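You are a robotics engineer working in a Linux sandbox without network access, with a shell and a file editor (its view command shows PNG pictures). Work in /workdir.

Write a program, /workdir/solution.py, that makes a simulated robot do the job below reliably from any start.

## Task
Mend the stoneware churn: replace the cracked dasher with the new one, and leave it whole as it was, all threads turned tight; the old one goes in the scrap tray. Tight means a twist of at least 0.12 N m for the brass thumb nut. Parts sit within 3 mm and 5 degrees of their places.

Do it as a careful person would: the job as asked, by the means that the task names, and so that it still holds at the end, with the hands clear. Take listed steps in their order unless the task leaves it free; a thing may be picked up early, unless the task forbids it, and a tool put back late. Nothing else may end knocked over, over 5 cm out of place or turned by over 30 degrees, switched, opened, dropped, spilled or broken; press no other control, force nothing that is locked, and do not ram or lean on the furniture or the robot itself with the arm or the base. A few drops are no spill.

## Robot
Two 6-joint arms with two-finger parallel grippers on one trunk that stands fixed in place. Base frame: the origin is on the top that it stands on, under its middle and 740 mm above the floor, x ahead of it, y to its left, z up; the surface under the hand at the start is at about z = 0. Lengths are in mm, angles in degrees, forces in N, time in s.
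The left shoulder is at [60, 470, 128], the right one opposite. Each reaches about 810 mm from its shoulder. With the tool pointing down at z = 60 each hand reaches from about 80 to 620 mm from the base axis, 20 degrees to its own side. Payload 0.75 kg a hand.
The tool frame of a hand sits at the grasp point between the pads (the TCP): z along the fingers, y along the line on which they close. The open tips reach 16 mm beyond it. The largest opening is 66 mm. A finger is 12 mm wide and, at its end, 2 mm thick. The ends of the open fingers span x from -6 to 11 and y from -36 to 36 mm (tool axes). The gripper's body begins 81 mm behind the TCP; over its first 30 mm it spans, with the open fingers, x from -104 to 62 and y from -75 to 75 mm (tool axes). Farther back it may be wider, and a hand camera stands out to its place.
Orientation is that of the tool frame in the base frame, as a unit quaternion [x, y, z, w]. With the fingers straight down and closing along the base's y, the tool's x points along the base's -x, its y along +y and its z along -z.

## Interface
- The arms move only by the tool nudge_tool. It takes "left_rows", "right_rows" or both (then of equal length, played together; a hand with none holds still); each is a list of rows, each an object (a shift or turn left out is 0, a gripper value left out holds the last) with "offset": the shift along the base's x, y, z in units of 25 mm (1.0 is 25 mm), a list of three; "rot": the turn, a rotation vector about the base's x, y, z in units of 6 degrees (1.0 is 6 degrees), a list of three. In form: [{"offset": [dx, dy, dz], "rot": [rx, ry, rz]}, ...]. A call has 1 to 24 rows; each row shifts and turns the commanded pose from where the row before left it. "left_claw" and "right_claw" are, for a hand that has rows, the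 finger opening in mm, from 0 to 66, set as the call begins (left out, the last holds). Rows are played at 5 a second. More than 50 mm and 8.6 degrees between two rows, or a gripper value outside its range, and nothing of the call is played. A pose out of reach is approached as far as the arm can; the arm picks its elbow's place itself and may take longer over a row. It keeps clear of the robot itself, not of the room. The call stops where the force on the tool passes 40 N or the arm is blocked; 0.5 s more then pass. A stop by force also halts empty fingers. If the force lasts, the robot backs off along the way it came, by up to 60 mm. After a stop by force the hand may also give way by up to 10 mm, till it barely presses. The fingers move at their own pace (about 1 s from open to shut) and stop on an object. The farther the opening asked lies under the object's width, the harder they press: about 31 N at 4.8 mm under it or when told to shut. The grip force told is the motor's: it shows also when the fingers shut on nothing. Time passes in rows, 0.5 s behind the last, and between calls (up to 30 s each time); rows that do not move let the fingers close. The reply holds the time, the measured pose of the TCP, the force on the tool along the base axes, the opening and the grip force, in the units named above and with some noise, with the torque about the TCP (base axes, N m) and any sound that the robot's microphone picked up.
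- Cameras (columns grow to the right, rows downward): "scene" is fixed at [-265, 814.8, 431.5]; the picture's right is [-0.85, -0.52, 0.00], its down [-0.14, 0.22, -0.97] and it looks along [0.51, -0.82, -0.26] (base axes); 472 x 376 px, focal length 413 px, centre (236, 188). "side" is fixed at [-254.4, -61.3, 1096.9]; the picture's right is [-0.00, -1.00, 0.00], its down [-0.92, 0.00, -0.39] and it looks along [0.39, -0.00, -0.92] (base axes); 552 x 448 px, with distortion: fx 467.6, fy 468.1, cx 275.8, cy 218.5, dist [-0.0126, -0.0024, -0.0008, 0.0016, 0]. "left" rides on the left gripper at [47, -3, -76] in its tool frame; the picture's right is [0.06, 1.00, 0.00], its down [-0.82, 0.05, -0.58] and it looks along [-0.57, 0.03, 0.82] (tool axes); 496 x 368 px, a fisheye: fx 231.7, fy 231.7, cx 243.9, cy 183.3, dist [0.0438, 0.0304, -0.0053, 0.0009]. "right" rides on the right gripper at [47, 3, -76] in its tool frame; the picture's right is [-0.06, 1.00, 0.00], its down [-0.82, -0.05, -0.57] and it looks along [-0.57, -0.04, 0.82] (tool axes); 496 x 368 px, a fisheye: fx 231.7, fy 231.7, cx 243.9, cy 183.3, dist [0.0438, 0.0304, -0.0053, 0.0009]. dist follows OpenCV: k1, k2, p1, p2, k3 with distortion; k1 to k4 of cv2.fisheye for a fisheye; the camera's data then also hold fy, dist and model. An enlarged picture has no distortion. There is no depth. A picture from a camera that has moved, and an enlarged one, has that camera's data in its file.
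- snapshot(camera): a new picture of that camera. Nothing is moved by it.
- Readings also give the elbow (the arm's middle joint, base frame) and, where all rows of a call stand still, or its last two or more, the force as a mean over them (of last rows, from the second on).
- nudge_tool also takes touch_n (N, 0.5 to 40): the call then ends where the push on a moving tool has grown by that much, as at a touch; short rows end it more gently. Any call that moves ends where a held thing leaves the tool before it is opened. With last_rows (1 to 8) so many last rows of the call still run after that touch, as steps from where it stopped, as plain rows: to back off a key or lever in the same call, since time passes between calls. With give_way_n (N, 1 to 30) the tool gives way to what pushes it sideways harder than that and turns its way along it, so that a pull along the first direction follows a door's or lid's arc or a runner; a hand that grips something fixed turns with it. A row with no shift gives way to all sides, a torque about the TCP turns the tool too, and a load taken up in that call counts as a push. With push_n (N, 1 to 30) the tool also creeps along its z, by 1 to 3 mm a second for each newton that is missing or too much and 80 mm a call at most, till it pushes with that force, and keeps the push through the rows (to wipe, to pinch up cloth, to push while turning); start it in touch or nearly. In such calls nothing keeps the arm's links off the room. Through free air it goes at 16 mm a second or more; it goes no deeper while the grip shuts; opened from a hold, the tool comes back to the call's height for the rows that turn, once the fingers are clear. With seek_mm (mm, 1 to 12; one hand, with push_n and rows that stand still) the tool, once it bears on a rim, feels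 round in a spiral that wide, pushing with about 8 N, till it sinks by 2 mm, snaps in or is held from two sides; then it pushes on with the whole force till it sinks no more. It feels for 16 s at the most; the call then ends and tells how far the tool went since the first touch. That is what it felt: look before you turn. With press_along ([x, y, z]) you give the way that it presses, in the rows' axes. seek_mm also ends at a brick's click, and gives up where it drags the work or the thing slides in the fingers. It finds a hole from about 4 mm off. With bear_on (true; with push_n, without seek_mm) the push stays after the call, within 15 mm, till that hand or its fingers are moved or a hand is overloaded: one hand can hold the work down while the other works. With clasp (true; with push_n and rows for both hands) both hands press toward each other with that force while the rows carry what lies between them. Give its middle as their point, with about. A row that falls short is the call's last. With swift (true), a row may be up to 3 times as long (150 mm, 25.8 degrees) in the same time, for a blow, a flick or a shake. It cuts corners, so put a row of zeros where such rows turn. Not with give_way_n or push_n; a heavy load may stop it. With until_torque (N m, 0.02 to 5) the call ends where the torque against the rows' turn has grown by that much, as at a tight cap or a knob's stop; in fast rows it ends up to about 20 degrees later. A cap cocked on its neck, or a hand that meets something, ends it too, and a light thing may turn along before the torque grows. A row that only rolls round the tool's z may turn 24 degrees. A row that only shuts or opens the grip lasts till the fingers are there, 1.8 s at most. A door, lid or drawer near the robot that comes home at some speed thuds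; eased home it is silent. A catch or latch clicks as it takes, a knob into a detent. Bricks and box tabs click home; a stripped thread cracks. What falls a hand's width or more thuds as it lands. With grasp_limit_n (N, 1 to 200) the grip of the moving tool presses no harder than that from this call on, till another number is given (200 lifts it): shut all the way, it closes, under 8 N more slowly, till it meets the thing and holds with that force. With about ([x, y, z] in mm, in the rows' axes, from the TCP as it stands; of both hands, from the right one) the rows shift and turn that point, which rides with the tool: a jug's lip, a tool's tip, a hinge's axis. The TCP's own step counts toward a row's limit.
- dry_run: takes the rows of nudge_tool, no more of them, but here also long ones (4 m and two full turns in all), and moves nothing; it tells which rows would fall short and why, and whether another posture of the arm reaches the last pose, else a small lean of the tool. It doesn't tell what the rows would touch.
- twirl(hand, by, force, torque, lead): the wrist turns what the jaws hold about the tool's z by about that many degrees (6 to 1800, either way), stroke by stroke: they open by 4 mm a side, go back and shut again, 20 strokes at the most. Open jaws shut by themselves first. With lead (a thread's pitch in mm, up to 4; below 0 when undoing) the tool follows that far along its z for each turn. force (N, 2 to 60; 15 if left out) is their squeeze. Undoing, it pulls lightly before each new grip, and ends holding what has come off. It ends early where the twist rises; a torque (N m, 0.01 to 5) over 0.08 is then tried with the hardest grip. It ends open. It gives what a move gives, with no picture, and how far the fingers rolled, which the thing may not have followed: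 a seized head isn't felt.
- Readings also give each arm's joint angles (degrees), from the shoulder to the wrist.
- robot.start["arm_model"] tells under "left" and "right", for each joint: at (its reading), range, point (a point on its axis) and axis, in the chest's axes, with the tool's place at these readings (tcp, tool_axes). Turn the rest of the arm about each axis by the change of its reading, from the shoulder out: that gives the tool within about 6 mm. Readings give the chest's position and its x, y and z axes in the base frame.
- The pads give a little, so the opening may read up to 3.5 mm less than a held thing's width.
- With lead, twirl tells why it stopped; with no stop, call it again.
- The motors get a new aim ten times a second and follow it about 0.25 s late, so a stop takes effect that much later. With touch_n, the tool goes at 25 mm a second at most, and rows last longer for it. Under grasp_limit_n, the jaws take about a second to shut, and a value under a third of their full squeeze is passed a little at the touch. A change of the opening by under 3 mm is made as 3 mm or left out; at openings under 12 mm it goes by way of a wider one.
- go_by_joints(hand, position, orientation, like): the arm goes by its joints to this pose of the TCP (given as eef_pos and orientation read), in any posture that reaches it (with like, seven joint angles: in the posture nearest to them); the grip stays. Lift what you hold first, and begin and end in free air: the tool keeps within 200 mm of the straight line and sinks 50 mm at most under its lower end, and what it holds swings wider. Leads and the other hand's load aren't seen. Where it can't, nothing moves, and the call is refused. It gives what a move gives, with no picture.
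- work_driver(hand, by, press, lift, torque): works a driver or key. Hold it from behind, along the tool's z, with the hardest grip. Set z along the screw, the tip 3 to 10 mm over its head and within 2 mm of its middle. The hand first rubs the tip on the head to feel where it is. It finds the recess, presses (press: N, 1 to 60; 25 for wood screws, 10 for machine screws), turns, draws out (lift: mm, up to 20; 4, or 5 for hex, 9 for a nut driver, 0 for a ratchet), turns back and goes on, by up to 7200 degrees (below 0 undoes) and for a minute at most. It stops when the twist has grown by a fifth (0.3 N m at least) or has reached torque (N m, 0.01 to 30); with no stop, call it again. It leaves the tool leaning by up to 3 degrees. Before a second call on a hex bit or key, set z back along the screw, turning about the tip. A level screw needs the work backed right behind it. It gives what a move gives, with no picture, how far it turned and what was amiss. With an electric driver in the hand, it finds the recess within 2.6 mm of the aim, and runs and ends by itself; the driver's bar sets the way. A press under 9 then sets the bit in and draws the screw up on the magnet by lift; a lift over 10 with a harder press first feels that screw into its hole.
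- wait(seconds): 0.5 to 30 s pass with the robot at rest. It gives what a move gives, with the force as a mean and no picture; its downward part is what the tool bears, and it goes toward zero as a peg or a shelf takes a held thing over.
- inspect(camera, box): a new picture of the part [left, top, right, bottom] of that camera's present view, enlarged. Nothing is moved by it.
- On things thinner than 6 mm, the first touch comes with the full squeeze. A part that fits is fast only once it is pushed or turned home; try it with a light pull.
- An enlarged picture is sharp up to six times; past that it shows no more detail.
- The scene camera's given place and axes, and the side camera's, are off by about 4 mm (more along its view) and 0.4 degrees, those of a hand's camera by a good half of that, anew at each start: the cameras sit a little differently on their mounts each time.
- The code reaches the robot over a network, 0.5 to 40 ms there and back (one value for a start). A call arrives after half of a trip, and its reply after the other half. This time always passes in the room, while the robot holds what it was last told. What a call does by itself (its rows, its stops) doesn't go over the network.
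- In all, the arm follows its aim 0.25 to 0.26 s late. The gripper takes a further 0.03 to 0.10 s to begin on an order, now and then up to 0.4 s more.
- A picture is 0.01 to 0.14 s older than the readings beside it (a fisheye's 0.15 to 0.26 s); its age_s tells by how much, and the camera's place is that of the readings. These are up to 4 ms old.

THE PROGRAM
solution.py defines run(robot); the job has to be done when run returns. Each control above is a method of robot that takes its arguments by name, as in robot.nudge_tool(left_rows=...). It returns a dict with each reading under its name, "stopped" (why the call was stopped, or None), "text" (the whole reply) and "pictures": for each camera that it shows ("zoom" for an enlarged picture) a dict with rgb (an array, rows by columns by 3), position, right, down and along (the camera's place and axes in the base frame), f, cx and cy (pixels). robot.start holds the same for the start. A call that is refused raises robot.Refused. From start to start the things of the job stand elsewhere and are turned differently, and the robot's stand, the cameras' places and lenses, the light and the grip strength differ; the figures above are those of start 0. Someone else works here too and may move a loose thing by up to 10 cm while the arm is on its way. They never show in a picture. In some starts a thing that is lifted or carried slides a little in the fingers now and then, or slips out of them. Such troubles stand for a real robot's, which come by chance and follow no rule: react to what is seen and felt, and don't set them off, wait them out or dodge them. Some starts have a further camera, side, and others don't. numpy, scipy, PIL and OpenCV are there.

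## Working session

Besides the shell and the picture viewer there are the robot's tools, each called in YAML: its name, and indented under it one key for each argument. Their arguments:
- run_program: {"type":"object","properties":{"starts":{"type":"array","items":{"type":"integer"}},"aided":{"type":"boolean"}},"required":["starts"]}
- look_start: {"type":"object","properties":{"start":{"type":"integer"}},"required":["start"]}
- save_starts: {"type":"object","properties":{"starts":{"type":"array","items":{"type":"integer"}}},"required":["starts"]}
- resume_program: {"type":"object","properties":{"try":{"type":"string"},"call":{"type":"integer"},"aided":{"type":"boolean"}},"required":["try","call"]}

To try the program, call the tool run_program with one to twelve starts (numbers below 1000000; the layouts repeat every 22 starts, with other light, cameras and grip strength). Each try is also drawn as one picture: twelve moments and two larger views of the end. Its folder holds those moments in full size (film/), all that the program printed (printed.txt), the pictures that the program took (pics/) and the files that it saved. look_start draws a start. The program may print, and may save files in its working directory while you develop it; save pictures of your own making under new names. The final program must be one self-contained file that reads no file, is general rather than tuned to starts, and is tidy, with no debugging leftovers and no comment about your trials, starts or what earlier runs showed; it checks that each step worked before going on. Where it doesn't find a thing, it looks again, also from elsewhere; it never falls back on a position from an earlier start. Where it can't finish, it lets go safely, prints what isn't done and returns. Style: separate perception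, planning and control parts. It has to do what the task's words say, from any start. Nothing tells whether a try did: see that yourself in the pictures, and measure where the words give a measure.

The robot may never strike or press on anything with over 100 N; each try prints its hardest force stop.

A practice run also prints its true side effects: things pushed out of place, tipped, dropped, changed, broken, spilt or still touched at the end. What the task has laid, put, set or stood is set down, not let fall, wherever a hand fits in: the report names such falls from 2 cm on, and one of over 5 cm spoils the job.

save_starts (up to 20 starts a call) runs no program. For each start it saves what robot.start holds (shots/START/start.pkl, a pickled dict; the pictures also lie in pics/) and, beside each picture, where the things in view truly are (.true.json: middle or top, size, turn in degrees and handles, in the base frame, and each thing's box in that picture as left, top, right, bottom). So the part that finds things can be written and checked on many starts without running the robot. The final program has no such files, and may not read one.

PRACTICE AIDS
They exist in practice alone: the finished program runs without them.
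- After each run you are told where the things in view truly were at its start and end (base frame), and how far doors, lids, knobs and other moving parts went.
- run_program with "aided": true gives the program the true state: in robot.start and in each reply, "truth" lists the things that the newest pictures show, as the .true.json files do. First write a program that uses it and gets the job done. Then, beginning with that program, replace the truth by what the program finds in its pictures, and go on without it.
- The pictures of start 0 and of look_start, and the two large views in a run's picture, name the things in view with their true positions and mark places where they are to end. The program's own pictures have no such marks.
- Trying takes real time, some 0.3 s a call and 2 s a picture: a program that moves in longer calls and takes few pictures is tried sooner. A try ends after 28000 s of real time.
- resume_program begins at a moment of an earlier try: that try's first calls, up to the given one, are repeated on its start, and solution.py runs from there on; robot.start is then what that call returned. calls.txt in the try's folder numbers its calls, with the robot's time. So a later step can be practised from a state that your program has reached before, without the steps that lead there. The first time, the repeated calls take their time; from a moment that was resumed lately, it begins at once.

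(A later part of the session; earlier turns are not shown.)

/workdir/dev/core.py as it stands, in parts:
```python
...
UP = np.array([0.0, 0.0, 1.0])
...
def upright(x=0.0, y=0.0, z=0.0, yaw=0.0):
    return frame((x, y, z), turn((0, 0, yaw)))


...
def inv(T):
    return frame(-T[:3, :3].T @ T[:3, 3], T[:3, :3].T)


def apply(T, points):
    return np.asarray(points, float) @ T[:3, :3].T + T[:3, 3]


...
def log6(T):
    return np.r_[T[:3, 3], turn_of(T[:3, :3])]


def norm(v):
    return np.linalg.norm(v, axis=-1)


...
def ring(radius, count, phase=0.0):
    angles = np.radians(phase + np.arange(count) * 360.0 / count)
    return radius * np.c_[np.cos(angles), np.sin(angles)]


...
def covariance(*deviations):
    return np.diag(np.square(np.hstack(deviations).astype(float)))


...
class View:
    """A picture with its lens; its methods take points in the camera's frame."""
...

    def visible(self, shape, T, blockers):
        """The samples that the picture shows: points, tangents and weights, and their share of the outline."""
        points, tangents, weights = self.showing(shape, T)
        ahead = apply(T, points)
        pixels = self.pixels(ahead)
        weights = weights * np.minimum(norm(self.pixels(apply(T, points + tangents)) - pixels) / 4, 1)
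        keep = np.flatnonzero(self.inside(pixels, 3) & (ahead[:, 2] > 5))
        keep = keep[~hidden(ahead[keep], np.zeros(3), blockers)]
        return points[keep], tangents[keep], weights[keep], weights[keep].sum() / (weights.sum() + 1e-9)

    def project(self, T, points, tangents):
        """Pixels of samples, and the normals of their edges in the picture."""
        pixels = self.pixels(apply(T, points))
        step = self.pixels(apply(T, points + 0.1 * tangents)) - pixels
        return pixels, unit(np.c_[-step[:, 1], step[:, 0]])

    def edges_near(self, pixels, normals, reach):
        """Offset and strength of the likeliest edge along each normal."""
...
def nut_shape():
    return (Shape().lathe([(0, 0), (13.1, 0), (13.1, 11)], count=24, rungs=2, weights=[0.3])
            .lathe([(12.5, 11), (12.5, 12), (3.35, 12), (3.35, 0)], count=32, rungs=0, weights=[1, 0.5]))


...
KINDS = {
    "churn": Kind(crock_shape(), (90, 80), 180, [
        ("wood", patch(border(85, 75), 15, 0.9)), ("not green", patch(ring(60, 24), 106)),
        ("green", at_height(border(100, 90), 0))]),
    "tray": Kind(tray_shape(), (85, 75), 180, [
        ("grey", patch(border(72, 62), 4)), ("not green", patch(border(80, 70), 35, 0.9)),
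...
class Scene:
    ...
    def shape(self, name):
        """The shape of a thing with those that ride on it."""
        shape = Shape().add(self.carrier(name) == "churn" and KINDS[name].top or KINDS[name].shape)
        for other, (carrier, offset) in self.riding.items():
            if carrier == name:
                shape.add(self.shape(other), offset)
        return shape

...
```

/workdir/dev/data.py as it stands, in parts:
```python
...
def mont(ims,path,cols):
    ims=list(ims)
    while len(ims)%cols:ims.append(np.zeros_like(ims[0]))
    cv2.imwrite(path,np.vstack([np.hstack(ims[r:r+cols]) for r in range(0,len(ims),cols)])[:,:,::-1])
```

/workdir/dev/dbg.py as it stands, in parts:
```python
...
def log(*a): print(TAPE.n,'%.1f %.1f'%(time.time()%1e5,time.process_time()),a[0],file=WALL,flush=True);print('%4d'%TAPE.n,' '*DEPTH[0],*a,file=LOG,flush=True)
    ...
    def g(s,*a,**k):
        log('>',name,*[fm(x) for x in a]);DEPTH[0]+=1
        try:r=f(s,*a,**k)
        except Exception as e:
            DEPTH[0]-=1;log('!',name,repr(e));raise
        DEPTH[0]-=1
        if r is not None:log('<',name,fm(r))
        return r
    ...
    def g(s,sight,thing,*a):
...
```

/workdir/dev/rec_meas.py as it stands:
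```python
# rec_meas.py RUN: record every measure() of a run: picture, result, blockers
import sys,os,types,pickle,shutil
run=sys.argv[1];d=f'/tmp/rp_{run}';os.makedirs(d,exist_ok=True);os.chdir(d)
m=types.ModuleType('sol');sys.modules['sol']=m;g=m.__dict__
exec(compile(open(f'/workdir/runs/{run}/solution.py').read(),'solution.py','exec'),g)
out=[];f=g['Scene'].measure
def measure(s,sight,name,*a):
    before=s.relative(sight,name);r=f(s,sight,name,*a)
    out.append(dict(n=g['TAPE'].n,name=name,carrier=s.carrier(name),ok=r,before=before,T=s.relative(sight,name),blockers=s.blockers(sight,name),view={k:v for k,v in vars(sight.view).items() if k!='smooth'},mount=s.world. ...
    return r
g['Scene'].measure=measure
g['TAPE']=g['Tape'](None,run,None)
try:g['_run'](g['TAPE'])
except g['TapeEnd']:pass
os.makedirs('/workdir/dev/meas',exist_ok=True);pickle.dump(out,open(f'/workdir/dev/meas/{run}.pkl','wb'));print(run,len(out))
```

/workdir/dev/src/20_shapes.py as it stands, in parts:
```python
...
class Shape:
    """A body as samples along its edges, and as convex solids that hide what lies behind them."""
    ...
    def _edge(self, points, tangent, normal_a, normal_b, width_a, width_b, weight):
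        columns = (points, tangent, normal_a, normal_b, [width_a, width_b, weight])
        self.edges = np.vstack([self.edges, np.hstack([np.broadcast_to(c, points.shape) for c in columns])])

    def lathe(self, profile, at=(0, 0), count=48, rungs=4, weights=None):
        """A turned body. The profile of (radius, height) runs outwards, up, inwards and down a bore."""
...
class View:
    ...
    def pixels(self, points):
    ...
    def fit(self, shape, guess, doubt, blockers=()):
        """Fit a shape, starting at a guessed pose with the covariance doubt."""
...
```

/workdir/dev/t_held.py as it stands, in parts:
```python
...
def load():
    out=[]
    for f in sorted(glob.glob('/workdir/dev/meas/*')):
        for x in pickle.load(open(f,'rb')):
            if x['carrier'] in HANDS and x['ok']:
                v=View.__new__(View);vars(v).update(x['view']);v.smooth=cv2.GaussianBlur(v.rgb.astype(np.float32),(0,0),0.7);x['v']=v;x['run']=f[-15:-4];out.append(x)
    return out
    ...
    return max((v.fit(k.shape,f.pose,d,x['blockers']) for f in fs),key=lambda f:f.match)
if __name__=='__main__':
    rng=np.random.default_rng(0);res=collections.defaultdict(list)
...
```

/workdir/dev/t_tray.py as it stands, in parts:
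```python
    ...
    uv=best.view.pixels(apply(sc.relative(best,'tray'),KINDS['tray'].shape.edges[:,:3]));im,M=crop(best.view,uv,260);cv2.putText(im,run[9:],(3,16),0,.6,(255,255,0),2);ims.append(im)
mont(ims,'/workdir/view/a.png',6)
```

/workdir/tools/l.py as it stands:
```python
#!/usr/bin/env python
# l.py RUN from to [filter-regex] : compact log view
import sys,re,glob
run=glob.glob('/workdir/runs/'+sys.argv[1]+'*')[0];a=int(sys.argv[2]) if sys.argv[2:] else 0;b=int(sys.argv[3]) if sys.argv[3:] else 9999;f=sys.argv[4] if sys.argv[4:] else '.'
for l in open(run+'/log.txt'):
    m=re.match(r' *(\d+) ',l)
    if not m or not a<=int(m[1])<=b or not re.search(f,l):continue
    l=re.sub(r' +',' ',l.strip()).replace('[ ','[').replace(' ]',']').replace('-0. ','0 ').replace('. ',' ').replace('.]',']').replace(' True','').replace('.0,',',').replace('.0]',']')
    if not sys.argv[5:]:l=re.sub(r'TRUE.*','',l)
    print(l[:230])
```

```bash
cd /workdir/dev; python ../tools/l.py 022_start37 0 999 '!|> (bring|undo_nut|tighten|turn_crank|look_over|recover|locate|survey|get_to)|False' 1 | cut -c1-200; echo;  python ../tools/l.py 022_start31 0 999 '!|> (bring|undo_nut|tighten|turn_crank|look_over|recover|locate|survey|get_to)|False' 1 | cut -c1-200
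```

```text
0 > survey
30 > get_to_know_churn
37 > undo_nut
83 > bring nut table
94 > bring crank table
118 > bring lid table
143 > bring old dasher tray
201 > bring new dasher churn
249 ! fit_on Trouble("the new dasher didn't go down to its seat")
249 ! bring Trouble("the new dasher didn't go down to its seat")
249 > recover new dasher
254 > locate new dasher
255 > bring new dasher churn
283 > bring lid churn
325 > turn_crank_home
325 > bring crank churn
364 # observe churn False m 0.64 s 0.81 <[198.6 -109.9 0.2]|103 t0.2> d [0 0 0 0 0 0] TRUE(363) [196, -111] z[0, 153] yaw 103.0 tilt 0
364 # find churn False m 0.70 s 0.79 <[198.6 -109.9 0.2]|103 t0.2> d [0 0 0 0 0 0] TRUE(363) [196, -111] z[0, 153] yaw 103.0 tilt 0
364 ! fit_on Trouble("the churn doesn't show where it was")
364 ! bring Trouble("the churn doesn't show where it was")
364 ! turn_crank_home Trouble("the churn doesn't show where it was")
364 > recover crank
368 > locate churn
370 > locate crank
373 > turn_crank_home
373 > bring crank churn
373 > tighten_nut
373 > bring nut churn
439 # observe churn False m 0.65 s 0.75 <[198.2 -111 0.2]|102 t0.2> d [0 0 0 0 0 0] TRUE(438) [196, -113] z[0, 153] yaw 102.0 tilt 0
439 # find churn False m 0.66 s 0.76 <[198.2 -111 0.2]|102 t0.2> d [0 0 0 0 0 0] TRUE(438) [196, -113] z[0, 153] yaw 102.0 tilt 0
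439 ! regrip_nut Trouble("the churn doesn't show where it was")
439 ! tighten_nut Trouble("the churn doesn't show where it was")
439 > recover nut
443 > locate churn
445 > locate nut
448 # measure nut False m 0.33 s 1.00 <[197 -112.6 145.4]|102 t11.9> d [0 0 0 0 0 0] off <[-1.8 1.3 145.3]|-0 t11.9> TRUE(446) [196, -113] z[143, 155] yaw -165.0 tilt 0
451 # measure nut False m 0.29 s 1.00 <[197 -112.2 147.6]|42 t12.9> d [0 0 0 0 0 0] off <[-1.3 1.3 147.5]|-60 t13.0> TRUE(449) [196, -113] z[143, 155] yaw -165.0 tilt 0
454 > tighten_nut
454 > bring nut churn
466 # observe churn False m 0.64 s 0.76 <[198.4 -110.9 0.1]|102 t0.2> d [0 0 0 0 0 0] TRUE(465) [196, -113] z[0, 153] yaw 102.0 tilt 0
466 # find churn False m 0.67 s 0.60 <[198.4 -110.9 0.1]|102 t0.2> d [0 0 0 0 0 0] TRUE(465) [196, -113] z[0, 153] yaw 102.0 tilt 0
466 ! regrip_nut Trouble("the churn doesn't show where it was")
466 ! tighten_nut Trouble("the churn doesn't show where it was")
466 > recover nut
470 > locate churn
472 > locate nut
475 > tighten_nut
475 > bring nut churn
499 ! tighten_nut Trouble('the nut is stuck above its seat')
499 > recover nut
503 > locate nut
507 > tighten_nut
507 > bring nut churn
525 ! tighten_nut Trouble('the nut is stuck above its seat')
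525 > recover nut
529 > locate nut
533 > tighten_nut
533 > bring nut churn
553 ! tighten_nut Trouble('the nut is stuck above its seat')
553 > recover nut
557 > locate nut
561 # measure nut False m 0.47 s 1.00 <[196.2 -112.4 144.7]|42 t9.6> d [0 0 0 0 0 0] off <[-1.4 2.7 144.6]|-60 t9.8> TRUE(559) [196, -113] z[142, 154] yaw -177.0 tilt 0
564 # measure nut False m 0.39 s 1.00 <[199.1 -111.9 147.3]|102 t2.1> d [0 0 0 0 0 0] off <[-1.3 -0.4 147.2]|0 t1.9> TRUE(562) [196, -113] z[142, 154] yaw -177.0 tilt 0
567 > tighten_nut
567 > bring nut churn
586 ! tighten_nut Trouble('the nut is stuck above its seat')
586 < attempt False

0 > survey
31 > get_to_know_churn
38 > undo_nut
83 > bring nut table
94 > bring crank table
117 > bring lid table
142 > bring old dasher tray
173 > bring new dasher churn
221 > bring lid churn
264 > turn_crank_home
264 > bring crank churn
307 > tighten_nut
307 > bring nut churn
360 # measure nut False m 0.28 s 1.00 <[209.5 8.4 147.8]|-101 t0.2> d [0 0 0 0 0 0] off <[0 0 147.9]|0 t0.0> TRUE(359) [215, 8] z[147, 159] yaw 22.0 tilt 0
360 ! regrip_nut Trouble("the nut doesn't show where it should")
360 ! tighten_nut Trouble("the nut doesn't show where it should")
360 > recover nut
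364 > locate nut
367 > tighten_nut
367 > bring nut churn
380 # measure nut False m 0.53 s 1.00 <[209.2 9.2 146.4]|-101 t0.2> d [0 0 0 0 0 0] off <[0 0 146.5]|0 t0.0> TRUE(379) [214, 8] z[147, 159] yaw 86.0 tilt 0
380 ! regrip_nut Trouble("the nut doesn't show where it should")
380 ! tighten_nut Trouble("the nut doesn't show where it should")
380 > recover nut
384 > locate nut
387 > tighten_nut
387 > bring nut churn
398 # measure nut False m 0.39 s 1.00 <[208.8 9.3 145.7]|-101 t0.2> d [0 0 0 0 0 0] off <[0 0 145.8]|0 t0.0> TRUE(397) [214, 8] z[146, 158] yaw 151.0 tilt 0
398 ! regrip_nut Trouble("the nut doesn't show where it should")
398 ! tighten_nut Trouble("the nut doesn't show where it should")
398 > recover nut
402 > locate nut
405 > tighten_nut
405 > bring nut churn
417 # measure nut False m 0.43 s 1.00 <[208.7 10.1 145]|-101 t0.2> d [0 0 0 0 0 0] off <[0 0 145.1]|0 t0.0> TRUE(416) [214, 9] z[145, 157] yaw -148.0 tilt 0
417 ! regrip_nut Trouble("the nut doesn't show where it should")
417 ! tighten_nut Trouble("the nut doesn't show where it should")
417 > recover nut
421 > locate nut
424 # measure nut False m 0.47 s 1.00 <[209.9 10.5 149.3]|138 t10.9> d [0 0 0 0 0 0] off <[-0.7 1.2 149.4]|-120 t10.9> TRUE(422) [214, 9] z[145, 157] yaw -148.0 tilt 0
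427 > tighten_nut
427 > bring nut churn
439 # measure nut False m 0.44 s 1.00 <[210.6 12.1 144.4]|-100 t0.3> d [0 0 0 0 0 0] off <[0 0 144.5]|0 t0.0> TRUE(438) [216, 10] z[144, 156] yaw -85.0 tilt 0
439 ! regrip_nut Trouble("the nut doesn't show where it should")
439 ! tighten_nut Trouble("the nut doesn't show where it should")
439 > recover nut
443 > locate nut
446 # measure nut False m 0.33 s 1.00 <[212.5 13.3 147.2]|-161 t12.2> d [0 0 0 0 0 0] off <[-1.6 1.9 147.3]|-60 t12.0> TRUE(444) [216, 10] z[144, 156] yaw -85.0 tilt 0
449 # measure nut False m 0.39 s 1.00 <[209 13.1 148.3]|-41 t8.8> d [0 0 0 0 0 0] off <[-0.9 -1.3 148.4]|60 t8.8> TRUE(447) [216, 10] z[144, 156] yaw -85.0 tilt 0
452 # measure nut False m 0.35 s 1.00 <[213.2 12.6 144.9]|-161 t10.7> d [0 0 0 0 0 0] off <[-0.9 3 145]|-60 t10.5> TRUE(450) [216, 10] z[144, 156] yaw -85.0 tilt 0
452 < find_on_churn False
454 > tighten_nut
454 > bring nut churn
454 ! bring Trouble('no hand can bring the nut to its place')
454 ! tighten_nut Trouble('no hand can bring the nut to its place')
454 < attempt False
```

```bash
cd /workdir/dev; export OMP_NUM_THREADS=1 OPENBLAS_NUM_THREADS=1; python ../tools/l.py 022_start31 0 440 'measure nut' 1 | cut -c1-170; echo; python ../tools/l.py 022_start37 0 590 'measure nut' 1 | cut -c1-170;  printf '%s\n' 022_start31 022_start37 | xargs -P2 -n1 python rec_meas.py 2>&1 | grep -v Setback
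```

```text
34 # measure nut m 0.81 s 1.00 <[208.2 8.3 142.3]|-100 t0.1> d [0 0 0.3 -0.1 -0.1 -0] off <[0 0 142.3]|0 t0.1> TRUE(33) [215, 8] z[142, 154] yaw -101.0 tilt 0
36 # measure nut m 0.82 s 1.00 <[208 8.3 142]|-100 t0.2> d [0 0 -0.3 0 -0.1 0] off <[0 0 142]|0 t0.2> TRUE(35) [215, 8] z[142, 154] yaw -101.0 tilt 0
38 # measure nut m 0.90 s 0.98 <[207.9 8.5 141.9]|-100 t0.4> d [0 0 -0.2 0 -0.2 -0] off <[-0.1 0 141.9]|0 t0.4> TRUE(37) [215, 8] z[142, 154] yaw -101.0 tilt 0
41 # measure nut m 0.80 s 1.00 <[208.1 8.6 142.1]|-100 t0.2> d [0 0.2 0.3 0 0.5 -0] off <[-0.1 0.2 142.1]|-0 t0.2> TRUE(39) [215, 8] z[142, 154] yaw -101.0 tilt 0
49 # measure nut m 0.78 s 1.00 <[208.5 8.7 143]|-101 t0.7> d [-0.1 0.2 0 -0.5 -0.5 0] off <[-0.1 0.2 143]|0 t0.7> TRUE(48) [215, 8] z[143, 155] yaw -162.0 tilt 0
53 # measure nut m 0.78 s 1.00 <[208.2 8.7 143.9]|-101 t0.3> d [-0.1 0.1 0.1 -0.2 -0.2 -0] off <[-0.1 0.1 143.9]|0 t0.3> TRUE(52) [215, 8] z[144, 156] yaw 138.0 tilt 0
57 # measure nut m 0.85 s 1.00 <[208.3 8.5 144.8]|-101 t0.6> d [-0.1 0.1 0.1 -0.4 -0.5 0] off <[-0.1 0.1 144.8]|0 t0.6> TRUE(56) [215, 8] z[145, 157] yaw 77.0 tilt 0
61 # measure nut m 0.74 s 1.00 <[208 8.8 145.4]|-101 t0.2> d [0 0.1 -0.2 -0.2 -0.2 -0] off <[0 0.1 145.4]|0 t0.3> TRUE(60) [215, 8] z[146, 158] yaw 17.0 tilt 0
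65 # measure nut m 0.78 s 1.00 <[208.4 8.5 146.3]|-101 t0.3> d [0 0 0.1 -0.1 -0.3 0] off <[0 0 146.3]|0 t0.3> TRUE(64) [215, 8] z[146, 158] yaw -43.0 tilt 0
70 # measure nut m 0.77 s 1.00 <[208.2 8.7 147]|-101 t0.2> d [0 0 -0.1 -0.1 -0.2 -0] off <[0 0 147]|0 t0.3> TRUE(69) [215, 8] z[147, 159] yaw -104.0 tilt 0
76 # measure nut m 0.77 s 1.00 <[208.3 8.8 147.9]|-101 t0.4> d [-0.1 0.1 0.1 -0.2 -0.4 -0] off <[-0.1 0.1 147.9]|0 t0.4> TRUE(75) [215, 8] z[148, 160] yaw -166.0 tilt 0
83 # measure nut m 0.87 s 0.72 <[208.2 9.5 174.1]|-101 t1.0> d [-0.1 0.7 0.6 1.1 -0.5 -0] off <[0.4 -0.2 17.9]|-6 t0.8> TRUE(82) [214, 9] z[174, 186] yaw 133.0 tilt 1
86 # measure nut m 0.91 s 0.72 <[99.3 189.5 48.5]|38 t0.7> d [0 0 -0.1 -0.1 -0.3 -0] off <[0.3 -0.2 18]|-6 t0.6> TRUE(85) [104, 186] z[50, 62] yaw -89.0 tilt 1
324 # measure nut m 0.89 s 0.72 <[103 189.4 50.6]|38 t0.3> d [0.5 -0.8 -0.9 0.4 -0.2 -0] off <[1.8 -0.1 19.2]|-0 t0.8> TRUE(323) [106, 188] z[52, 64] yaw -89.0 tilt 0
328 # measure nut m 0.90 s 0.72 <[210.6 9.3 163.6]|93 t0.4> d [0 -0.1 -0.1 -0.2 0.1 0] off <[1.8 -0.1 19.3]|-0 t0.6> TRUE(327) [215, 9] z[164, 176] yaw -34.0 tilt 0
346 # measure nut m 0.70 s 1.00 <[209.9 8.7 148.8]|93 t2.6> d [0.1 -0.7 0.9 2.8 0 -0] off <[-0.3 0.7 148.9]|-165 t2.8> TRUE(344) [215, 8] z[148, 160] yaw -39.0 tilt 0
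350 # measure nut m 0.68 s 1.00 <[210 8.4 148.6]|93 t2.4> d [-0.2 -0.1 -0.2 -0.3 -0.5 -0] off <[-0.2 0.8 148.7]|-165 t2.5> TRUE(348) [215, 8] z[148, 160] yaw -39.0 tilt 0
360 # measure nut False m 0.28 s 1.00 <[209.5 8.4 147.8]|-101 t0.2> d [0 0 0 0 0 0] off <[0 0 147.9]|0 t0.0> TRUE(359) [215, 8] z[147, 159] yaw 22.0 tilt 0
367 # measure nut m 0.82 s 1.00 <[210.5 9 148.3]|-102 t1.0> d [0 0.2 -0.3 -0.4 0 0] off <[-0.7 1 148.4]|-0 t1.0> TRUE(365) [215, 8] z[147, 159] yaw 22.0 tilt 0
370 # measure nut m 0.79 s 1.00 <[210.4 8.9 147.2]|-102 t1.6> d [0.1 0.1 -1 -0.4 0.4 -0] off <[-0.5 1.1 147.4]|-0 t1.6> TRUE(368) [215, 8] z[147, 159] yaw 22.0 tilt 0
380 # measure nut False m 0.53 s 1.00 <[209.2 9.2 146.4]|-101 t0.2> d [0 0 0 0 0 0] off <[0 0 146.5]|0 t0.0> TRUE(379) [214, 8] z[147, 159] yaw 86.0 tilt 0
387 # measure nut m 0.79 s 1.00 <[210.2 9.6 147.2]|-102 t0.6> d [0 0 0.3 0 -0.7 0] off <[-0.4 1.2 147.3]|0 t0.6> TRUE(385) [214, 8] z[147, 159] yaw 86.0 tilt 0
390 # measure nut m 0.80 s 1.00 <[210 9.3 146.6]|-101 t0.6> d [0.1 -0.1 -0.6 0.1 0.1 -0] off <[-0.4 1.1 146.7]|0 t0.6> TRUE(388) [214, 8] z[147, 159] yaw 86.0 tilt 0
398 # measure nut False m 0.39 s 1.00 <[208.8 9.3 145.7]|-101 t0.2> d [0 0 0 0 0 0] off <[0 0 145.8]|0 t0.0> TRUE(397) [214, 8] z[146, 158] yaw 151.0 tilt 0
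405 # measure nut m 0.69 s 1.00 <[210.4 9.1 144.9]|-102 t1.3> d [-0.2 -0.2 1.1 0.3 -1.6 -0] off <[0 1.8 145.1]|-0 t1.2> TRUE(403) [214, 8] z[146, 158] yaw 151.0 tilt 0
408 # measure nut m 0.84 s 1.00 <[210.1 9.3 145.9]|-102 t1.1> d [0 -0.1 0.9 -0.2 0.2 -0] off <[0 1.6 146]|-0 t0.9> TRUE(406) [214, 8] z[146, 158] yaw 151.0 tilt 0
417 # measure nut False m 0.43 s 1.00 <[208.7 10.1 145]|-101 t0.2> d [0 0 0 0 0 0] off <[0 0 145.1]|0 t0.0> TRUE(416) [214, 9] z[145, 157] yaw -148.0 tilt 0
424 # measure nut False m 0.47 s 1.00 <[209.9 10.5 149.3]|138 t10.9> d [0 0 0 0 0 0] off <[-0.7 1.2 149.4]|-120 t10.9> TRUE(422) [214, 9] z[145, 157] yaw -148.0 tilt 0
427 # measure nut m 0.73 s 1.00 <[209.1 10.3 146.1]|-102 t1.2> d [-0.4 0.2 -0.7 -1.3 -1.3 -0] off <[-0.2 0.6 146.2]|0 t1.3> TRUE(425) [214, 9] z[145, 157] yaw -148.0 tilt
430 # measure nut m 0.83 s 1.00 <[209.1 10.1 145.2]|-102 t2.4> d [0.1 0.4 -0.9 -1.1 0.3 0] off <[-0.2 0.9 145.4]|0 t2.5> TRUE(428) [214, 9] z[145, 157] yaw -148.0 tilt 0
439 # measure nut False m 0.44 s 1.00 <[210.6 12.1 144.4]|-100 t0.3> d [0 0 0 0 0 0] off <[0 0 144.5]|0 t0.0> TRUE(438) [216, 10] z[144, 156] yaw -85.0 tilt 0

33 # measure nut m 0.75 s 1.00 <[198.5 -107.6 142.2]|102 t0.1> d [0 0 0.3 -0.1 -0.1 0] off <[0 0 142.3]|0 t0.1> TRUE(32) [197, -111] z[142, 154] yaw 103.0 tilt 0
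35 # measure nut m 0.85 s 1.00 <[197.8 -107.6 142.2]|102 t0.2> d [0 0 -0.1 0 -0.1 0] off <[0 0 142.2]|0 t0.2> TRUE(34) [197, -111] z[142, 154] yaw 103.0 tilt 0
37 # measure nut m 0.79 s 1.00 <[197.7 -107.2 142.1]|102 t0.0> d [0 0 -0.1 0.1 0.2 0] off <[0 0 142.1]|0 t0.0> TRUE(36) [197, -111] z[142, 154] yaw 103.0 tilt 0
40 # measure nut m 0.84 s 1.00 <[197.6 -107.4 142.6]|102 t0.8> d [-0.1 -0.2 0.5 0.6 -0.5 0] off <[0 -0.2 142.6]|-0 t0.8> TRUE(38) [197, -111] z[142, 154] yaw 103.0 tilt 0
48 # measure nut m 0.73 s 1.00 <[198 -107.5 143.2]|101 t0.1> d [0 0 -0.2 -0.1 -0.1 -0] off <[0 0 143.2]|0 t0.1> TRUE(47) [197, -111] z[143, 155] yaw 42.0 tilt 0
52 # measure nut m 0.73 s 1.00 <[198.3 -107.6 144]|102 t0.1> d [0 0 0 0.1 -0.1 0] off <[0 0 144.1]|-0 t0.2> TRUE(51) [197, -111] z[144, 156] yaw -19.0 tilt 0
56 # measure nut m 0.75 s 1.00 <[198 -107.5 144.8]|102 t0.1> d [0 0 0 0 -0.1 0] off <[0 0 144.9]|-0 t0.1> TRUE(55) [197, -111] z[145, 157] yaw -79.0 tilt 0
60 # measure nut m 0.76 s 1.00 <[198.1 -107.7 145.7]|102 t0.1> d [0 0 0 0.1 -0.2 -0] off <[0 0 145.7]|-0 t0.2> TRUE(59) [197, -111] z[146, 158] yaw -140.0 tilt 0
64 # measure nut m 0.74 s 1.00 <[197.8 -107.8 146.5]|102 t0.1> d [0 0 0 0.2 -0.1 0] off <[0 0 146.5]|-0 t0.2> TRUE(63) [197, -111] z[146, 158] yaw 160.0 tilt 0
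68 # measure nut m 0.78 s 1.00 <[197.9 -107.6 147.2]|101 t0.1> d [0 0 -0.1 0.1 -0.1 -0] off <[0 0 147.3]|-0 t0.2> TRUE(67) [197, -111] z[147, 159] yaw 100.0 tilt 0
72 # measure nut m 0.74 s 1.00 <[197.6 -107.6 148]|102 t0.1> d [0 0 0 0 -0.1 -0] off <[0 0 148]|-0 t0.1> TRUE(71) [196, -111] z[148, 160] yaw 39.0 tilt 0
83 # measure nut m 0.77 s 0.72 <[197.1 -107.7 171.2]|102 t1.2> d [-0.6 0.3 0.3 0.7 -0.3 0] off <[0 0.2 19.3]|-63 t0.2> TRUE(82) [196, -111] z[171, 184] yaw -24.0 tilt 2
86 # measure nut m 0.90 s 0.72 <[121 -289.7 49.2]|-48 t0.7> d [-0.1 0.3 -0.2 0.5 -0.1 -0] off <[-0.3 0.2 19.5]|-63 t0.7> TRUE(85) [119, -293] z[48, 60] yaw -174.0 tilt 0
391 # measure nut m 0.87 s 0.72 <[120.6 -292.9 49.1]|-48 t0.6> d [0.7 0.8 -0.4 0.3 -0.3 -0] off <[0.7 0.2 17]|-61 t0.9> TRUE(390) [118, -296] z[50, 62] yaw -175.0 tilt 0
395 # measure nut m 0.81 s 0.72 <[197.8 -110.1 165]|-47 t0.7> d [0 -0.1 0.2 -0.3 -0.1 0] off <[0.8 0.3 16.9]|-61 t0.6> TRUE(394) [196, -113] z[165, 177] yaw -174.0 tilt 1
405 # measure nut m 0.85 s 1.00 <[198.4 -108.8 148]|-47 t1.8> d [-0.4 -0.2 -0.1 0.9 -1.3 -0] off <[0.2 0.4 147.9]|-150 t1.6> TRUE(403) [196, -111] z[148, 160] yaw -174.0 
408 # measure nut m 0.75 s 1.00 <[198.3 -109.1 148.9]|-47 t1.5> d [0.1 -0.1 0.8 0.2 0.7 0] off <[0.1 0.4 148.7]|-150 t1.3> TRUE(406) [196, -111] z[148, 160] yaw -174.0 ti
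416 # measure nut m 0.81 s 1.00 <[198 -109.5 148.2]|103 t0.5> d [0.1 0 0.2 -0.1 0.4 -0] off <[0.1 0 148]|-0 t0.4> TRUE(415) [195, -112] z[147, 159] yaw -114.0 tilt 0
423 # measure nut m 0.77 s 1.00 <[197.7 -109.7 147.5]|103 t0.3> d [0 0 0.1 -0.1 0.1 -0] off <[0 0 147.3]|-0 t0.1> TRUE(422) [195, -112] z[147, 159] yaw -52.0 tilt 0
427 # measure nut m 0.79 s 1.00 <[198 -109.9 146.7]|103 t0.3> d [0 0 0.1 -0.1 0.2 0] off <[0 0 146.5]|-0 t0.2> TRUE(426) [195, -112] z[146, 158] yaw 9.0 tilt 0
431 # measure nut m 0.77 s 1.00 <[197.9 -111 145.9]|102 t0.3> d [0 0 0 -0.1 0.2 0] off <[0 0 145.7]|-0 t0.2> TRUE(430) [196, -113] z[145, 157] yaw 71.0 tilt 0
435 # measure nut m 0.87 s 1.00 <[197.6 -110.9 144.8]|102 t0.8> d [0.1 0.1 -0.3 -0.5 0.4 -0] off <[0.1 0.1 144.6]|-0 t0.7> TRUE(434) [196, -113] z[144, 156] yaw 133.0 til
448 # measure nut False m 0.33 s 1.00 <[197 -112.6 145.4]|102 t11.9> d [0 0 0 0 0 0] off <[-1.8 1.3 145.3]|-0 t11.9> TRUE(446) [196, -113] z[143, 155] yaw -165.0 tilt 0
451 # measure nut False m 0.29 s 1.00 <[197 -112.2 147.6]|42 t12.9> d [0 0 0 0 0 0] off <[-1.3 1.3 147.5]|-60 t13.0> TRUE(449) [196, -113] z[143, 155] yaw -165.0 tilt 0
454 # measure nut m 0.87 s 0.97 <[197.8 -110.6 143]|102 t0.7> d [0 0.1 0.9 -0.5 0 0] off <[0.3 0.1 142.9]|0 t0.5> TRUE(452) [196, -113] z[143, 155] yaw -165.0 tilt 0
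458 # measure nut m 0.81 s 1.00 <[197.7 -110.7 144.1]|102 t1.4> d [0 0.1 1.1 -0.8 -0.4 -0] off <[0.2 0.2 144]|0 t1.2> TRUE(456) [196, -113] z[143, 155] yaw -165.0 tilt 0
475 # measure nut m 0.82 s 0.94 <[197 -110.9 143.4]|102 t1.3> d [0.1 -0.1 0.3 0.2 0.5 -0] off <[-0.1 1.1 143.3]|0 t1.4> TRUE(473) [196, -113] z[142, 154] yaw -103.0 tilt 
478 # measure nut m 0.82 s 0.97 <[197.1 -110.9 142.8]|102 t1.0> d [-0.1 -0.1 -0.6 0.2 -0.6 0] off <[-0.2 1.1 142.6]|-0 t1.2> TRUE(476) [196, -113] z[142, 154] yaw -103.0 
499 # measure nut m 0.69 s 0.98 <[197.9 -110.6 144.2]|102 t2.5> d [-0.1 0.3 1.6 -2.2 -0.6 -0] off <[-0.1 0.3 144.1]|0 t2.3> TRUE(497) [196, -113] z[142, 154] yaw -172.0 t
507 # measure nut m 0.81 s 0.94 <[197.2 -111 143.3]|101 t1.6> d [0.3 -0.2 -0.5 0.8 1.4 0] off <[-0.2 1.2 143.1]|0 t1.6> TRUE(505) [196, -113] z[142, 154] yaw -172.0 tilt 
510 # measure nut m 0.79 s 0.96 <[197.4 -111.1 142.5]|102 t1.0> d [-0.1 0 -0.8 -0.1 -0.6 0] off <[-0.3 1.1 142.4]|0 t1.1> TRUE(508) [196, -113] z[142, 154] yaw -172.0 til
525 # measure nut m 0.76 s 1.00 <[198.2 -110.4 144]|102 t1.5> d [0.1 0.3 1.5 -1.3 0.4 -0] off <[0.1 0.3 143.8]|-0 t1.3> TRUE(523) [196, -113] z[142, 154] yaw -173.0 tilt 
533 # measure nut m 0.85 s 0.94 <[197.1 -110.6 142.9]|102 t0.7> d [0.1 -0.1 0.3 -0.1 0.6 -0] off <[0.3 1.3 142.8]|0 t0.8> TRUE(531) [196, -113] z[142, 154] yaw -173.0 til
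536 # measure nut m 0.75 s 0.98 <[197.1 -110.8 142.7]|102 t1.0> d [-0.2 -0.1 -0.2 0 -1 0] off <[0.1 1.2 142.6]|-0 t1.1> TRUE(534) [196, -113] z[142, 154] yaw -173.0 tilt 
553 # measure nut m 0.77 s 1.00 <[198.2 -110.7 144]|102 t1.8> d [0 0.3 1.3 -1.6 0.1 0] off <[0 0.3 143.9]|-0 t1.6> TRUE(551) [196, -113] z[142, 154] yaw -177.0 tilt 0
561 # measure nut False m 0.47 s 1.00 <[196.2 -112.4 144.7]|42 t9.6> d [0 0 0 0 0 0] off <[-1.4 2.7 144.6]|-60 t9.8> TRUE(559) [196, -113] z[142, 154] yaw -177.0 tilt 0
564 # measure nut False m 0.39 s 1.00 <[199.1 -111.9 147.3]|102 t2.1> d [0 0 0 0 0 0] off <[-1.3 -0.4 147.2]|0 t1.9> TRUE(562) [196, -113] z[142, 154] yaw -177.0 tilt 0
567 # measure nut m 0.88 s 0.96 <[197.7 -110.1 142.3]|101 t0.6> d [0 -0.1 0.2 0.4 0.2 -0] off <[0.6 0.6 142.2]|0 t0.6> TRUE(565) [196, -113] z[142, 154] yaw -177.0 tilt 0
571 # measure nut m 0.83 s 0.99 <[197.8 -110.2 143.5]|102 t1.6> d [-0.2 0.1 1.2 -0.6 -0.9 0] off <[0.4 0.7 143.4]|0 t1.5> TRUE(569) [196, -113] z[142, 154] yaw -177.0 til
586 # measure nut m 0.80 s 1.00 <[198.3 -110.5 144.4]|102 t1.4> d [0 0.2 0.9 -1.2 0.1 -0] off <[0 0.2 144.3]|-0 t1.2> TRUE(584) [196, -113] z[142, 154] yaw -175.0 tilt 0
Not done: put the nut on and tighten it; look the churn over.
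022_start31 59
Not done: put the nut on and tighten it; look the churn over.
022_start37 69
```

```bash
cd /workdir/dev; export OMP_NUM_THREADS=1 OPENBLAS_NUM_THREADS=1; cat > mv.py <<'E'
# show recorded measures: mv.py RUN:n ... 
import sys,pickle
from core import *
from data import mont
def view(x):
    v=View.__new__(View);vars(v).update(x['view']);v.smooth=cv2.GaussianBlur(v.rgb.astype(np.float32),(0,0),0.7);return v
def pic(v,shape,T,blockers,size=400,text='',dots=True):
    P,tg,w,_=v.visible(shape,T,blockers);uv,n=v.project(T,P,tg);off,st=v.edges_near(uv,n,2)
    lo,hi=uv.min(0),uv.max(0);c=(lo+hi)/2;h=(hi-lo).max()*.75+4;k=size/(2*h)
    M=np.array([[1,0,h-c[0]],[0,1,h-c[1]]])*k;im=cv2.warpAffine(v.rgb,M,(size,size),flags=cv2.INTER_CUBIC)
    if dots:
        for q,o,s in zip(uv,off,st):cv2.circle(im,tuple(np.round(M@[*q,1]).astype(int)),2,(0,255,255) if abs(o)<1 and s>5 else (255,0,255),-1)
    cv2.putText(im,text+' x%.1f'%k,(4,18),0,.55,(255,255,0),2);return im
if __name__=='__main__':
    ims=[]
    for a in sys.argv[1:]:
        run,ns=a.split(':');d=pickle.load(open(f'meas/{run}.pkl','rb'))
        for n in ns.split(','):
            x=[x for x in d if x['n']==int(n)][-1];sh=x['carrier']=='churn' and KINDS[x['name']].top or KINDS[x['name']].shape
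            ims.append(pic(view(x),sh,x['T'],x['blockers'],text=f"{run[-2:]} {n} {x['view']['rgb'].shape[0]}"))
    mont(ims,'/workdir/view/a.png',4)
E
python mv.py 022_start31:76,346,360,417 022_start37:435,499,567,586
```

```text
(no output)
```

View /workdir/view/a.png

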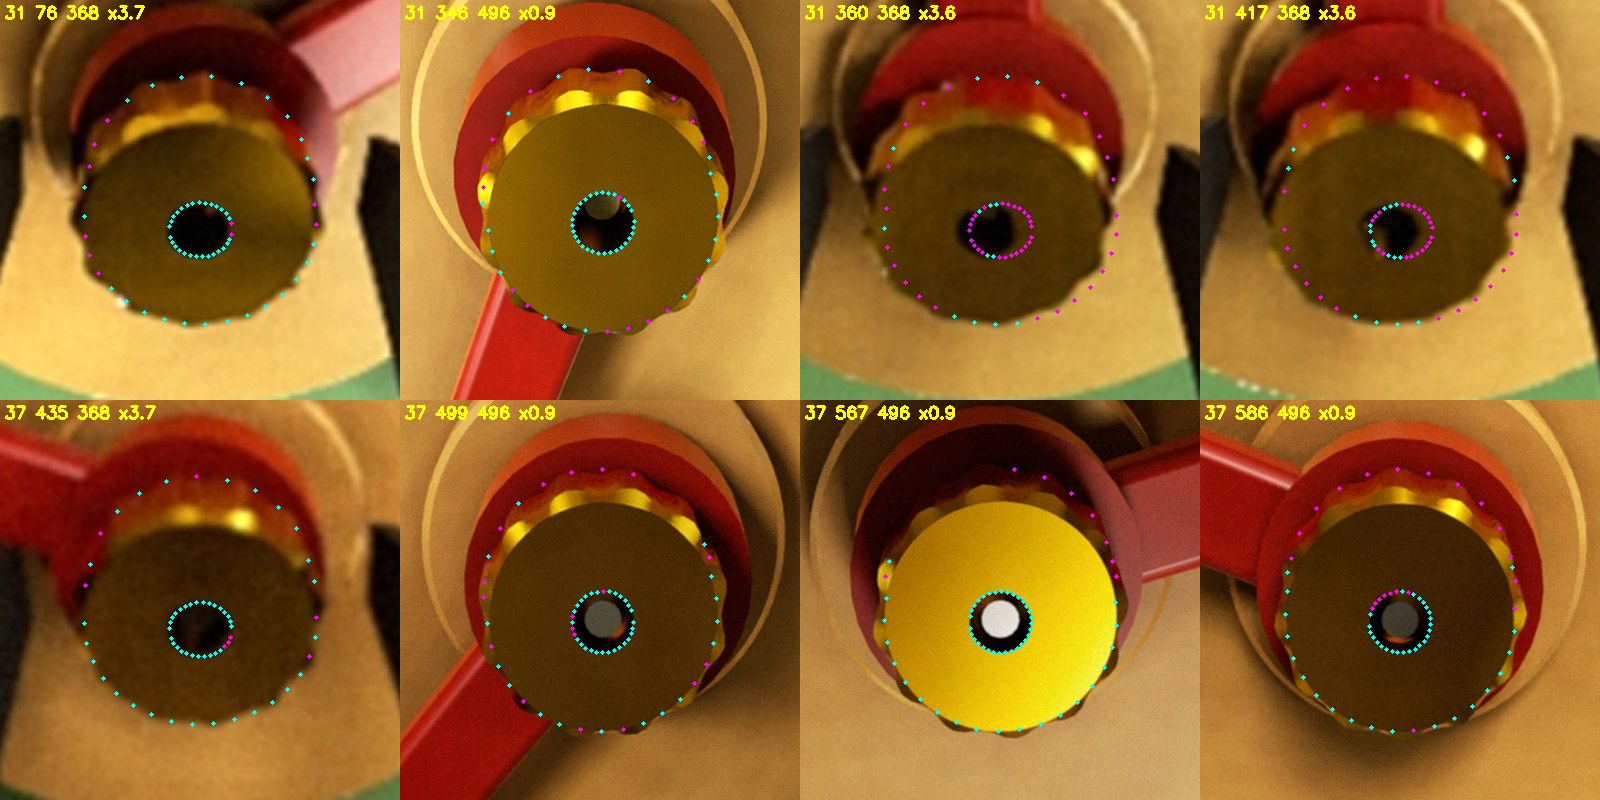

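```bash
cd /workdir/dev; export OMP_NUM_THREADS=1 OPENBLAS_NUM_THREADS=1; cat > t_nut.py <<'E'
import pickle,glob,re,collections,sys
from mv import *
np.set_printoptions(precision=2,suppress=True,linewidth=220)
def nuts(held=False):
    out=[]
    for f in sorted(glob.glob('meas/0*')):
        run=f[5:-4];L={}
        for l in open(f'/workdir/runs/{run}/log.txt'):
            m=re.match(r' *(\d+) +# measure nut.*off <\[ *\S+ +\S+ +(\S+?) *\].*TRUE\((\d+)\).*z\[(\d+), (\d+)\]',l)
            if m:L[int(m[1])]=float(m[2]),int(m[4])
        for x in pickle.load(open(f,'rb')):
            if x['name']=='nut' and (x['carrier']=='churn')!=held and x['n'] in L and x['ok']:
                x['est'],x['true']=L[x['n']];x['run']=run;x['v']=view(x);x['zoom']=not x['v'].fisheye;out.append(x)
    return out
def circle(r,z,n=48,w=1):
    s=Shape();o=np.c_[ring(1,n),np.zeros(n)];s._edge(r*o+z*UP,np.cross(UP,o)*2*np.pi*r/n,UP,-UP,9,9,w);return s
if __name__=='__main__':
    X=nuts();print(len(X),sum(x['zoom'] for x in X))
    # radial profile of edge strength round the hole's centre
    prof=collections.defaultdict(list);rs=np.arange(1.5,14.5,.1)
    for x in X:
        if not x['zoom'] or x['true']!=142:continue
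        T=x['T']@upright(z=x['true']-x['est']);v=x['v']
        T=v.fit(circle(3.35,12,64,3),T,covariance(1,1,.01,.01,.01,.01)).pose
        a=np.radians(np.arange(0,360,4));P=np.dstack([rs[:,None]*np.cos(a),rs[:,None]*np.sin(a),np.full((len(rs),len(a)),12.)])
        im=cv2.remap(v.smooth,np.float32(v.pixels(apply(T,P))),None,cv2.INTER_LINEAR);g=np.median(norm(np.gradient(im,axis=0)),1)
        pk=lambda lo,hi:(lambda k:rs[k]+.05*(g[k-1]-g[k+1])/(g[k-1]-2*g[k]+g[k+1]))(np.argmax(g*(rs>lo)*(rs<hi)))
        print(x['run'],x['n'],x['est'],'hole %.2f disc %.2f'%(pk(3,4),pk(11,13.5)),'dist %.0f'%norm(T[:3,3]))
E
python t_nut.py
```

```text
0 0
```

```bash
cd /workdir/dev; export OMP_NUM_THREADS=1 OPENBLAS_NUM_THREADS=1; grep -m2 'measure nut' ../runs/022_start31/log.txt; sed -i 's/TRUE\\((\\d+)\\).\*z\\\[(\\d+), (\\d+)\\\]/TRUE\\((\\d+)\\).*z\\[(\\d+)\\S*, (\\d+)/' t_nut.py; python t_nut.py
```

```text
  34    # measure nut True m 0.81 s 1.00 <[208.2   8.3 142.3]|-100 t0.1> d [-0.   0.   0.3 -0.1 -0.1 -0. ] off <[ -0.    0.  142.3]|0 t0.1> TRUE(33) [215.0, 8.0] z[142.0, 154.0] yaw -101.0 tilt 0
  36    # measure nut True m 0.82 s 1.00 <[208.    8.3 142. ]|-100 t0.2> d [-0.   0.  -0.3 -0.  -0.1  0. ] off <[ -0.   0. 142.]|0 t0.2> TRUE(35) [215.0, 8.0] z[142.0, 154.0] yaw -101.0 tilt 0
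143 40
017_start0 56 142.6 hole 3.38 disc 12.57 dist 157
019_start2 43 142.5 hole 3.36 disc 12.58 dist 150
019_start4 38 142.5 hole 3.37 disc 12.56 dist 155
020_start2 41 142.5 hole 3.36 disc 12.57 dist 149
020_start4 40 142.5 hole 3.37 disc 12.58 dist 155
021_start15 40 142.4 hole 3.36 disc 12.57 dist 154
021_start5 41 142.7 hole 3.38 disc 12.59 dist 154
021_start5 452 142.7 hole 3.37 disc 12.58 dist 172
021_start5 459 143.3 hole 3.38 disc 12.60 dist 158
022_start31 41 142.1 hole 3.34 disc 12.52 dist 153
022_start37 40 142.6 hole 3.35 disc 12.58 dist 147
022_start37 475 143.3 hole 3.35 disc 12.59 dist 153
022_start37 478 142.6 hole 3.34 disc 12.53 dist 149
022_start37 499 144.1 hole 3.35 disc 12.63 dist 161
022_start37 507 143.1 hole 3.36 disc 12.58 dist 151
022_start37 510 142.4 hole 3.35 disc 12.52 dist 153
022_start37 525 143.8 hole 3.35 disc 12.59 dist 164
022_start37 533 142.8 hole 3.34 disc 12.56 dist 145
022_start37 536 142.6 hole 3.36 disc 12.55 dist 153
022_start37 553 143.9 hole 3.35 disc 12.62 dist 161
022_start37 567 142.2 hole 3.33 disc 12.55 dist 151
022_start37 571 143.4 hole 3.36 disc 12.60 dist 154
022_start37 586 144.3 hole 3.36 disc 12.61 dist 161
```

```bash
cd /workdir/dev; export OMP_NUM_THREADS=1 OPENBLAS_NUM_THREADS=1; cat > /tmp/a.py <<'E'
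import sys;sys.path.insert(0,'/workdir/dev')
from t_nut import *
X=nuts();H=nuts(True)
def mk(r,wl,wh,n=32,rl=13.1):
    return (Shape().lathe([(0, 0), (rl, 0), (rl, 11)], count=24, rungs=2 if wl else 0, weights=[wl])
            .lathe([(r, 0), (r, 12), (3.36, 12), (3.36, 0)], count=n, rungs=0, weights=[1, wh]))
for nm,sh in (('old',nut_shape()),('a',mk(12.58,.3,.5)),('b',mk(12.58,0,.5)),('c',mk(12.58,.1,.5,48))):
  for play in ((.2,1.5,1),(1,1.5,1),(1,1.5,.3)):
    R=collections.defaultdict(list)
    for x in X:
        f=x['v'].fit(sh,x['before'],covariance(np.repeat(play,(2,1,2)),.01),x['blockers'])
        z=x['est']+(inv(x['T'])@f.pose)[2,3];R[x['zoom']].append((z-x['true'],f.match))
    print(nm,play,*['zoom %d: dz %.2f +- %.2f max %.1f match %.2f min %.2f |'%(k,np.mean(v,0)[0],np.std(v,0)[0],np.abs(v)[:,0].max(),np.mean(v,0)[1],np.min(v,0)[1]) for k,v in sorted(R.items())])
  R=[(lambda f:(*log6(inv(x['T'])@f.pose)[:3],f.match))(x['v'].fit(sh,x['before'],covariance(1.5,1.5,2,3,3,.01),x['blockers'])) for x in H];print('held',np.mean(R,0),np.std(R,0),np.min(R,0))
E
python /tmp/a.py
```

```text
old (0.2, 1.5, 1) zoom 0: dz 0.17 +- 0.46 max 1.5 match 0.79 min 0.63 | zoom 1: dz 0.70 +- 0.78 max 2.6 match 0.76 min 0.49 |
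old (1, 1.5, 1) zoom 0: dz 0.26 +- 0.42 max 1.2 match 0.81 min 0.63 | zoom 1: dz 0.58 +- 0.35 max 1.2 match 0.80 min 0.69 |
old (1, 1.5, 0.3) zoom 0: dz 0.25 +- 0.42 max 1.2 match 0.81 min 0.63 | zoom 1: dz 0.55 +- 0.35 max 1.1 match 0.79 min 0.64 |
held [-0.01 -0.01  0.02  0.88] [0.02 0.03 0.04 0.04] [-0.07 -0.17 -0.05  0.77]
a (0.2, 1.5, 1) zoom 0: dz 0.08 +- 0.47 max 1.5 match 0.82 min 0.68 | zoom 1: dz 0.26 +- 0.80 max 2.1 match 0.77 min 0.39 |
a (1, 1.5, 1) zoom 0: dz -0.01 +- 0.42 max 1.1 match 0.83 min 0.69 | zoom 1: dz -0.20 +- 0.30 max 1.0 match 0.83 min 0.72 |
a (1, 1.5, 0.3) zoom 0: dz -0.02 +- 0.42 max 1.1 match 0.83 min 0.69 | zoom 1: dz -0.24 +- 0.30 max 1.1 match 0.82 min 0.67 |
held [ 0.02  0.03 -0.46  0.89] [0.26 0.16 0.22 0.04] [-0.43 -0.31 -0.74  0.78]
b (0.2, 1.5, 1) zoom 0: dz 0.08 +- 0.47 max 1.4 match 0.87 min 0.67 | zoom 1: dz 0.23 +- 0.75 max 1.8 match 0.87 min 0.59 |
b (1, 1.5, 1) zoom 0: dz -0.06 +- 0.42 max 1.1 match 0.89 min 0.78 | zoom 1: dz -0.21 +- 0.30 max 1.0 match 0.93 min 0.82 |
b (1, 1.5, 0.3) zoom 0: dz -0.07 +- 0.43 max 1.2 match 0.89 min 0.78 | zoom 1: dz -0.25 +- 0.29 max 1.1 match 0.92 min 0.81 |
held [ 0.04  0.03 -0.45  0.95] [0.23 0.12 0.12 0.05] [-0.27 -0.13 -0.7   0.78]
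c (0.2, 1.5, 1) zoom 0: dz 0.08 +- 0.47 max 1.5 match 0.83 min 0.68 | zoom 1: dz 0.14 +- 0.64 max 1.4 match 0.84 min 0.63 |
c (1, 1.5, 1) zoom 0: dz -0.09 +- 0.41 max 1.1 match 0.85 min 0.72 | zoom 1: dz -0.22 +- 0.29 max 0.9 match 0.88 min 0.81 |
c (1, 1.5, 0.3) zoom 0: dz -0.11 +- 0.42 max 1.2 match 0.85 min 0.68 | zoom 1: dz -0.26 +- 0.30 max 1.0 match 0.86 min 0.77 |
held [ 0.03  0.05 -0.47  0.95] [0.23 0.15 0.13 0.04] [-0.39 -0.13 -0.69  0.83]
```

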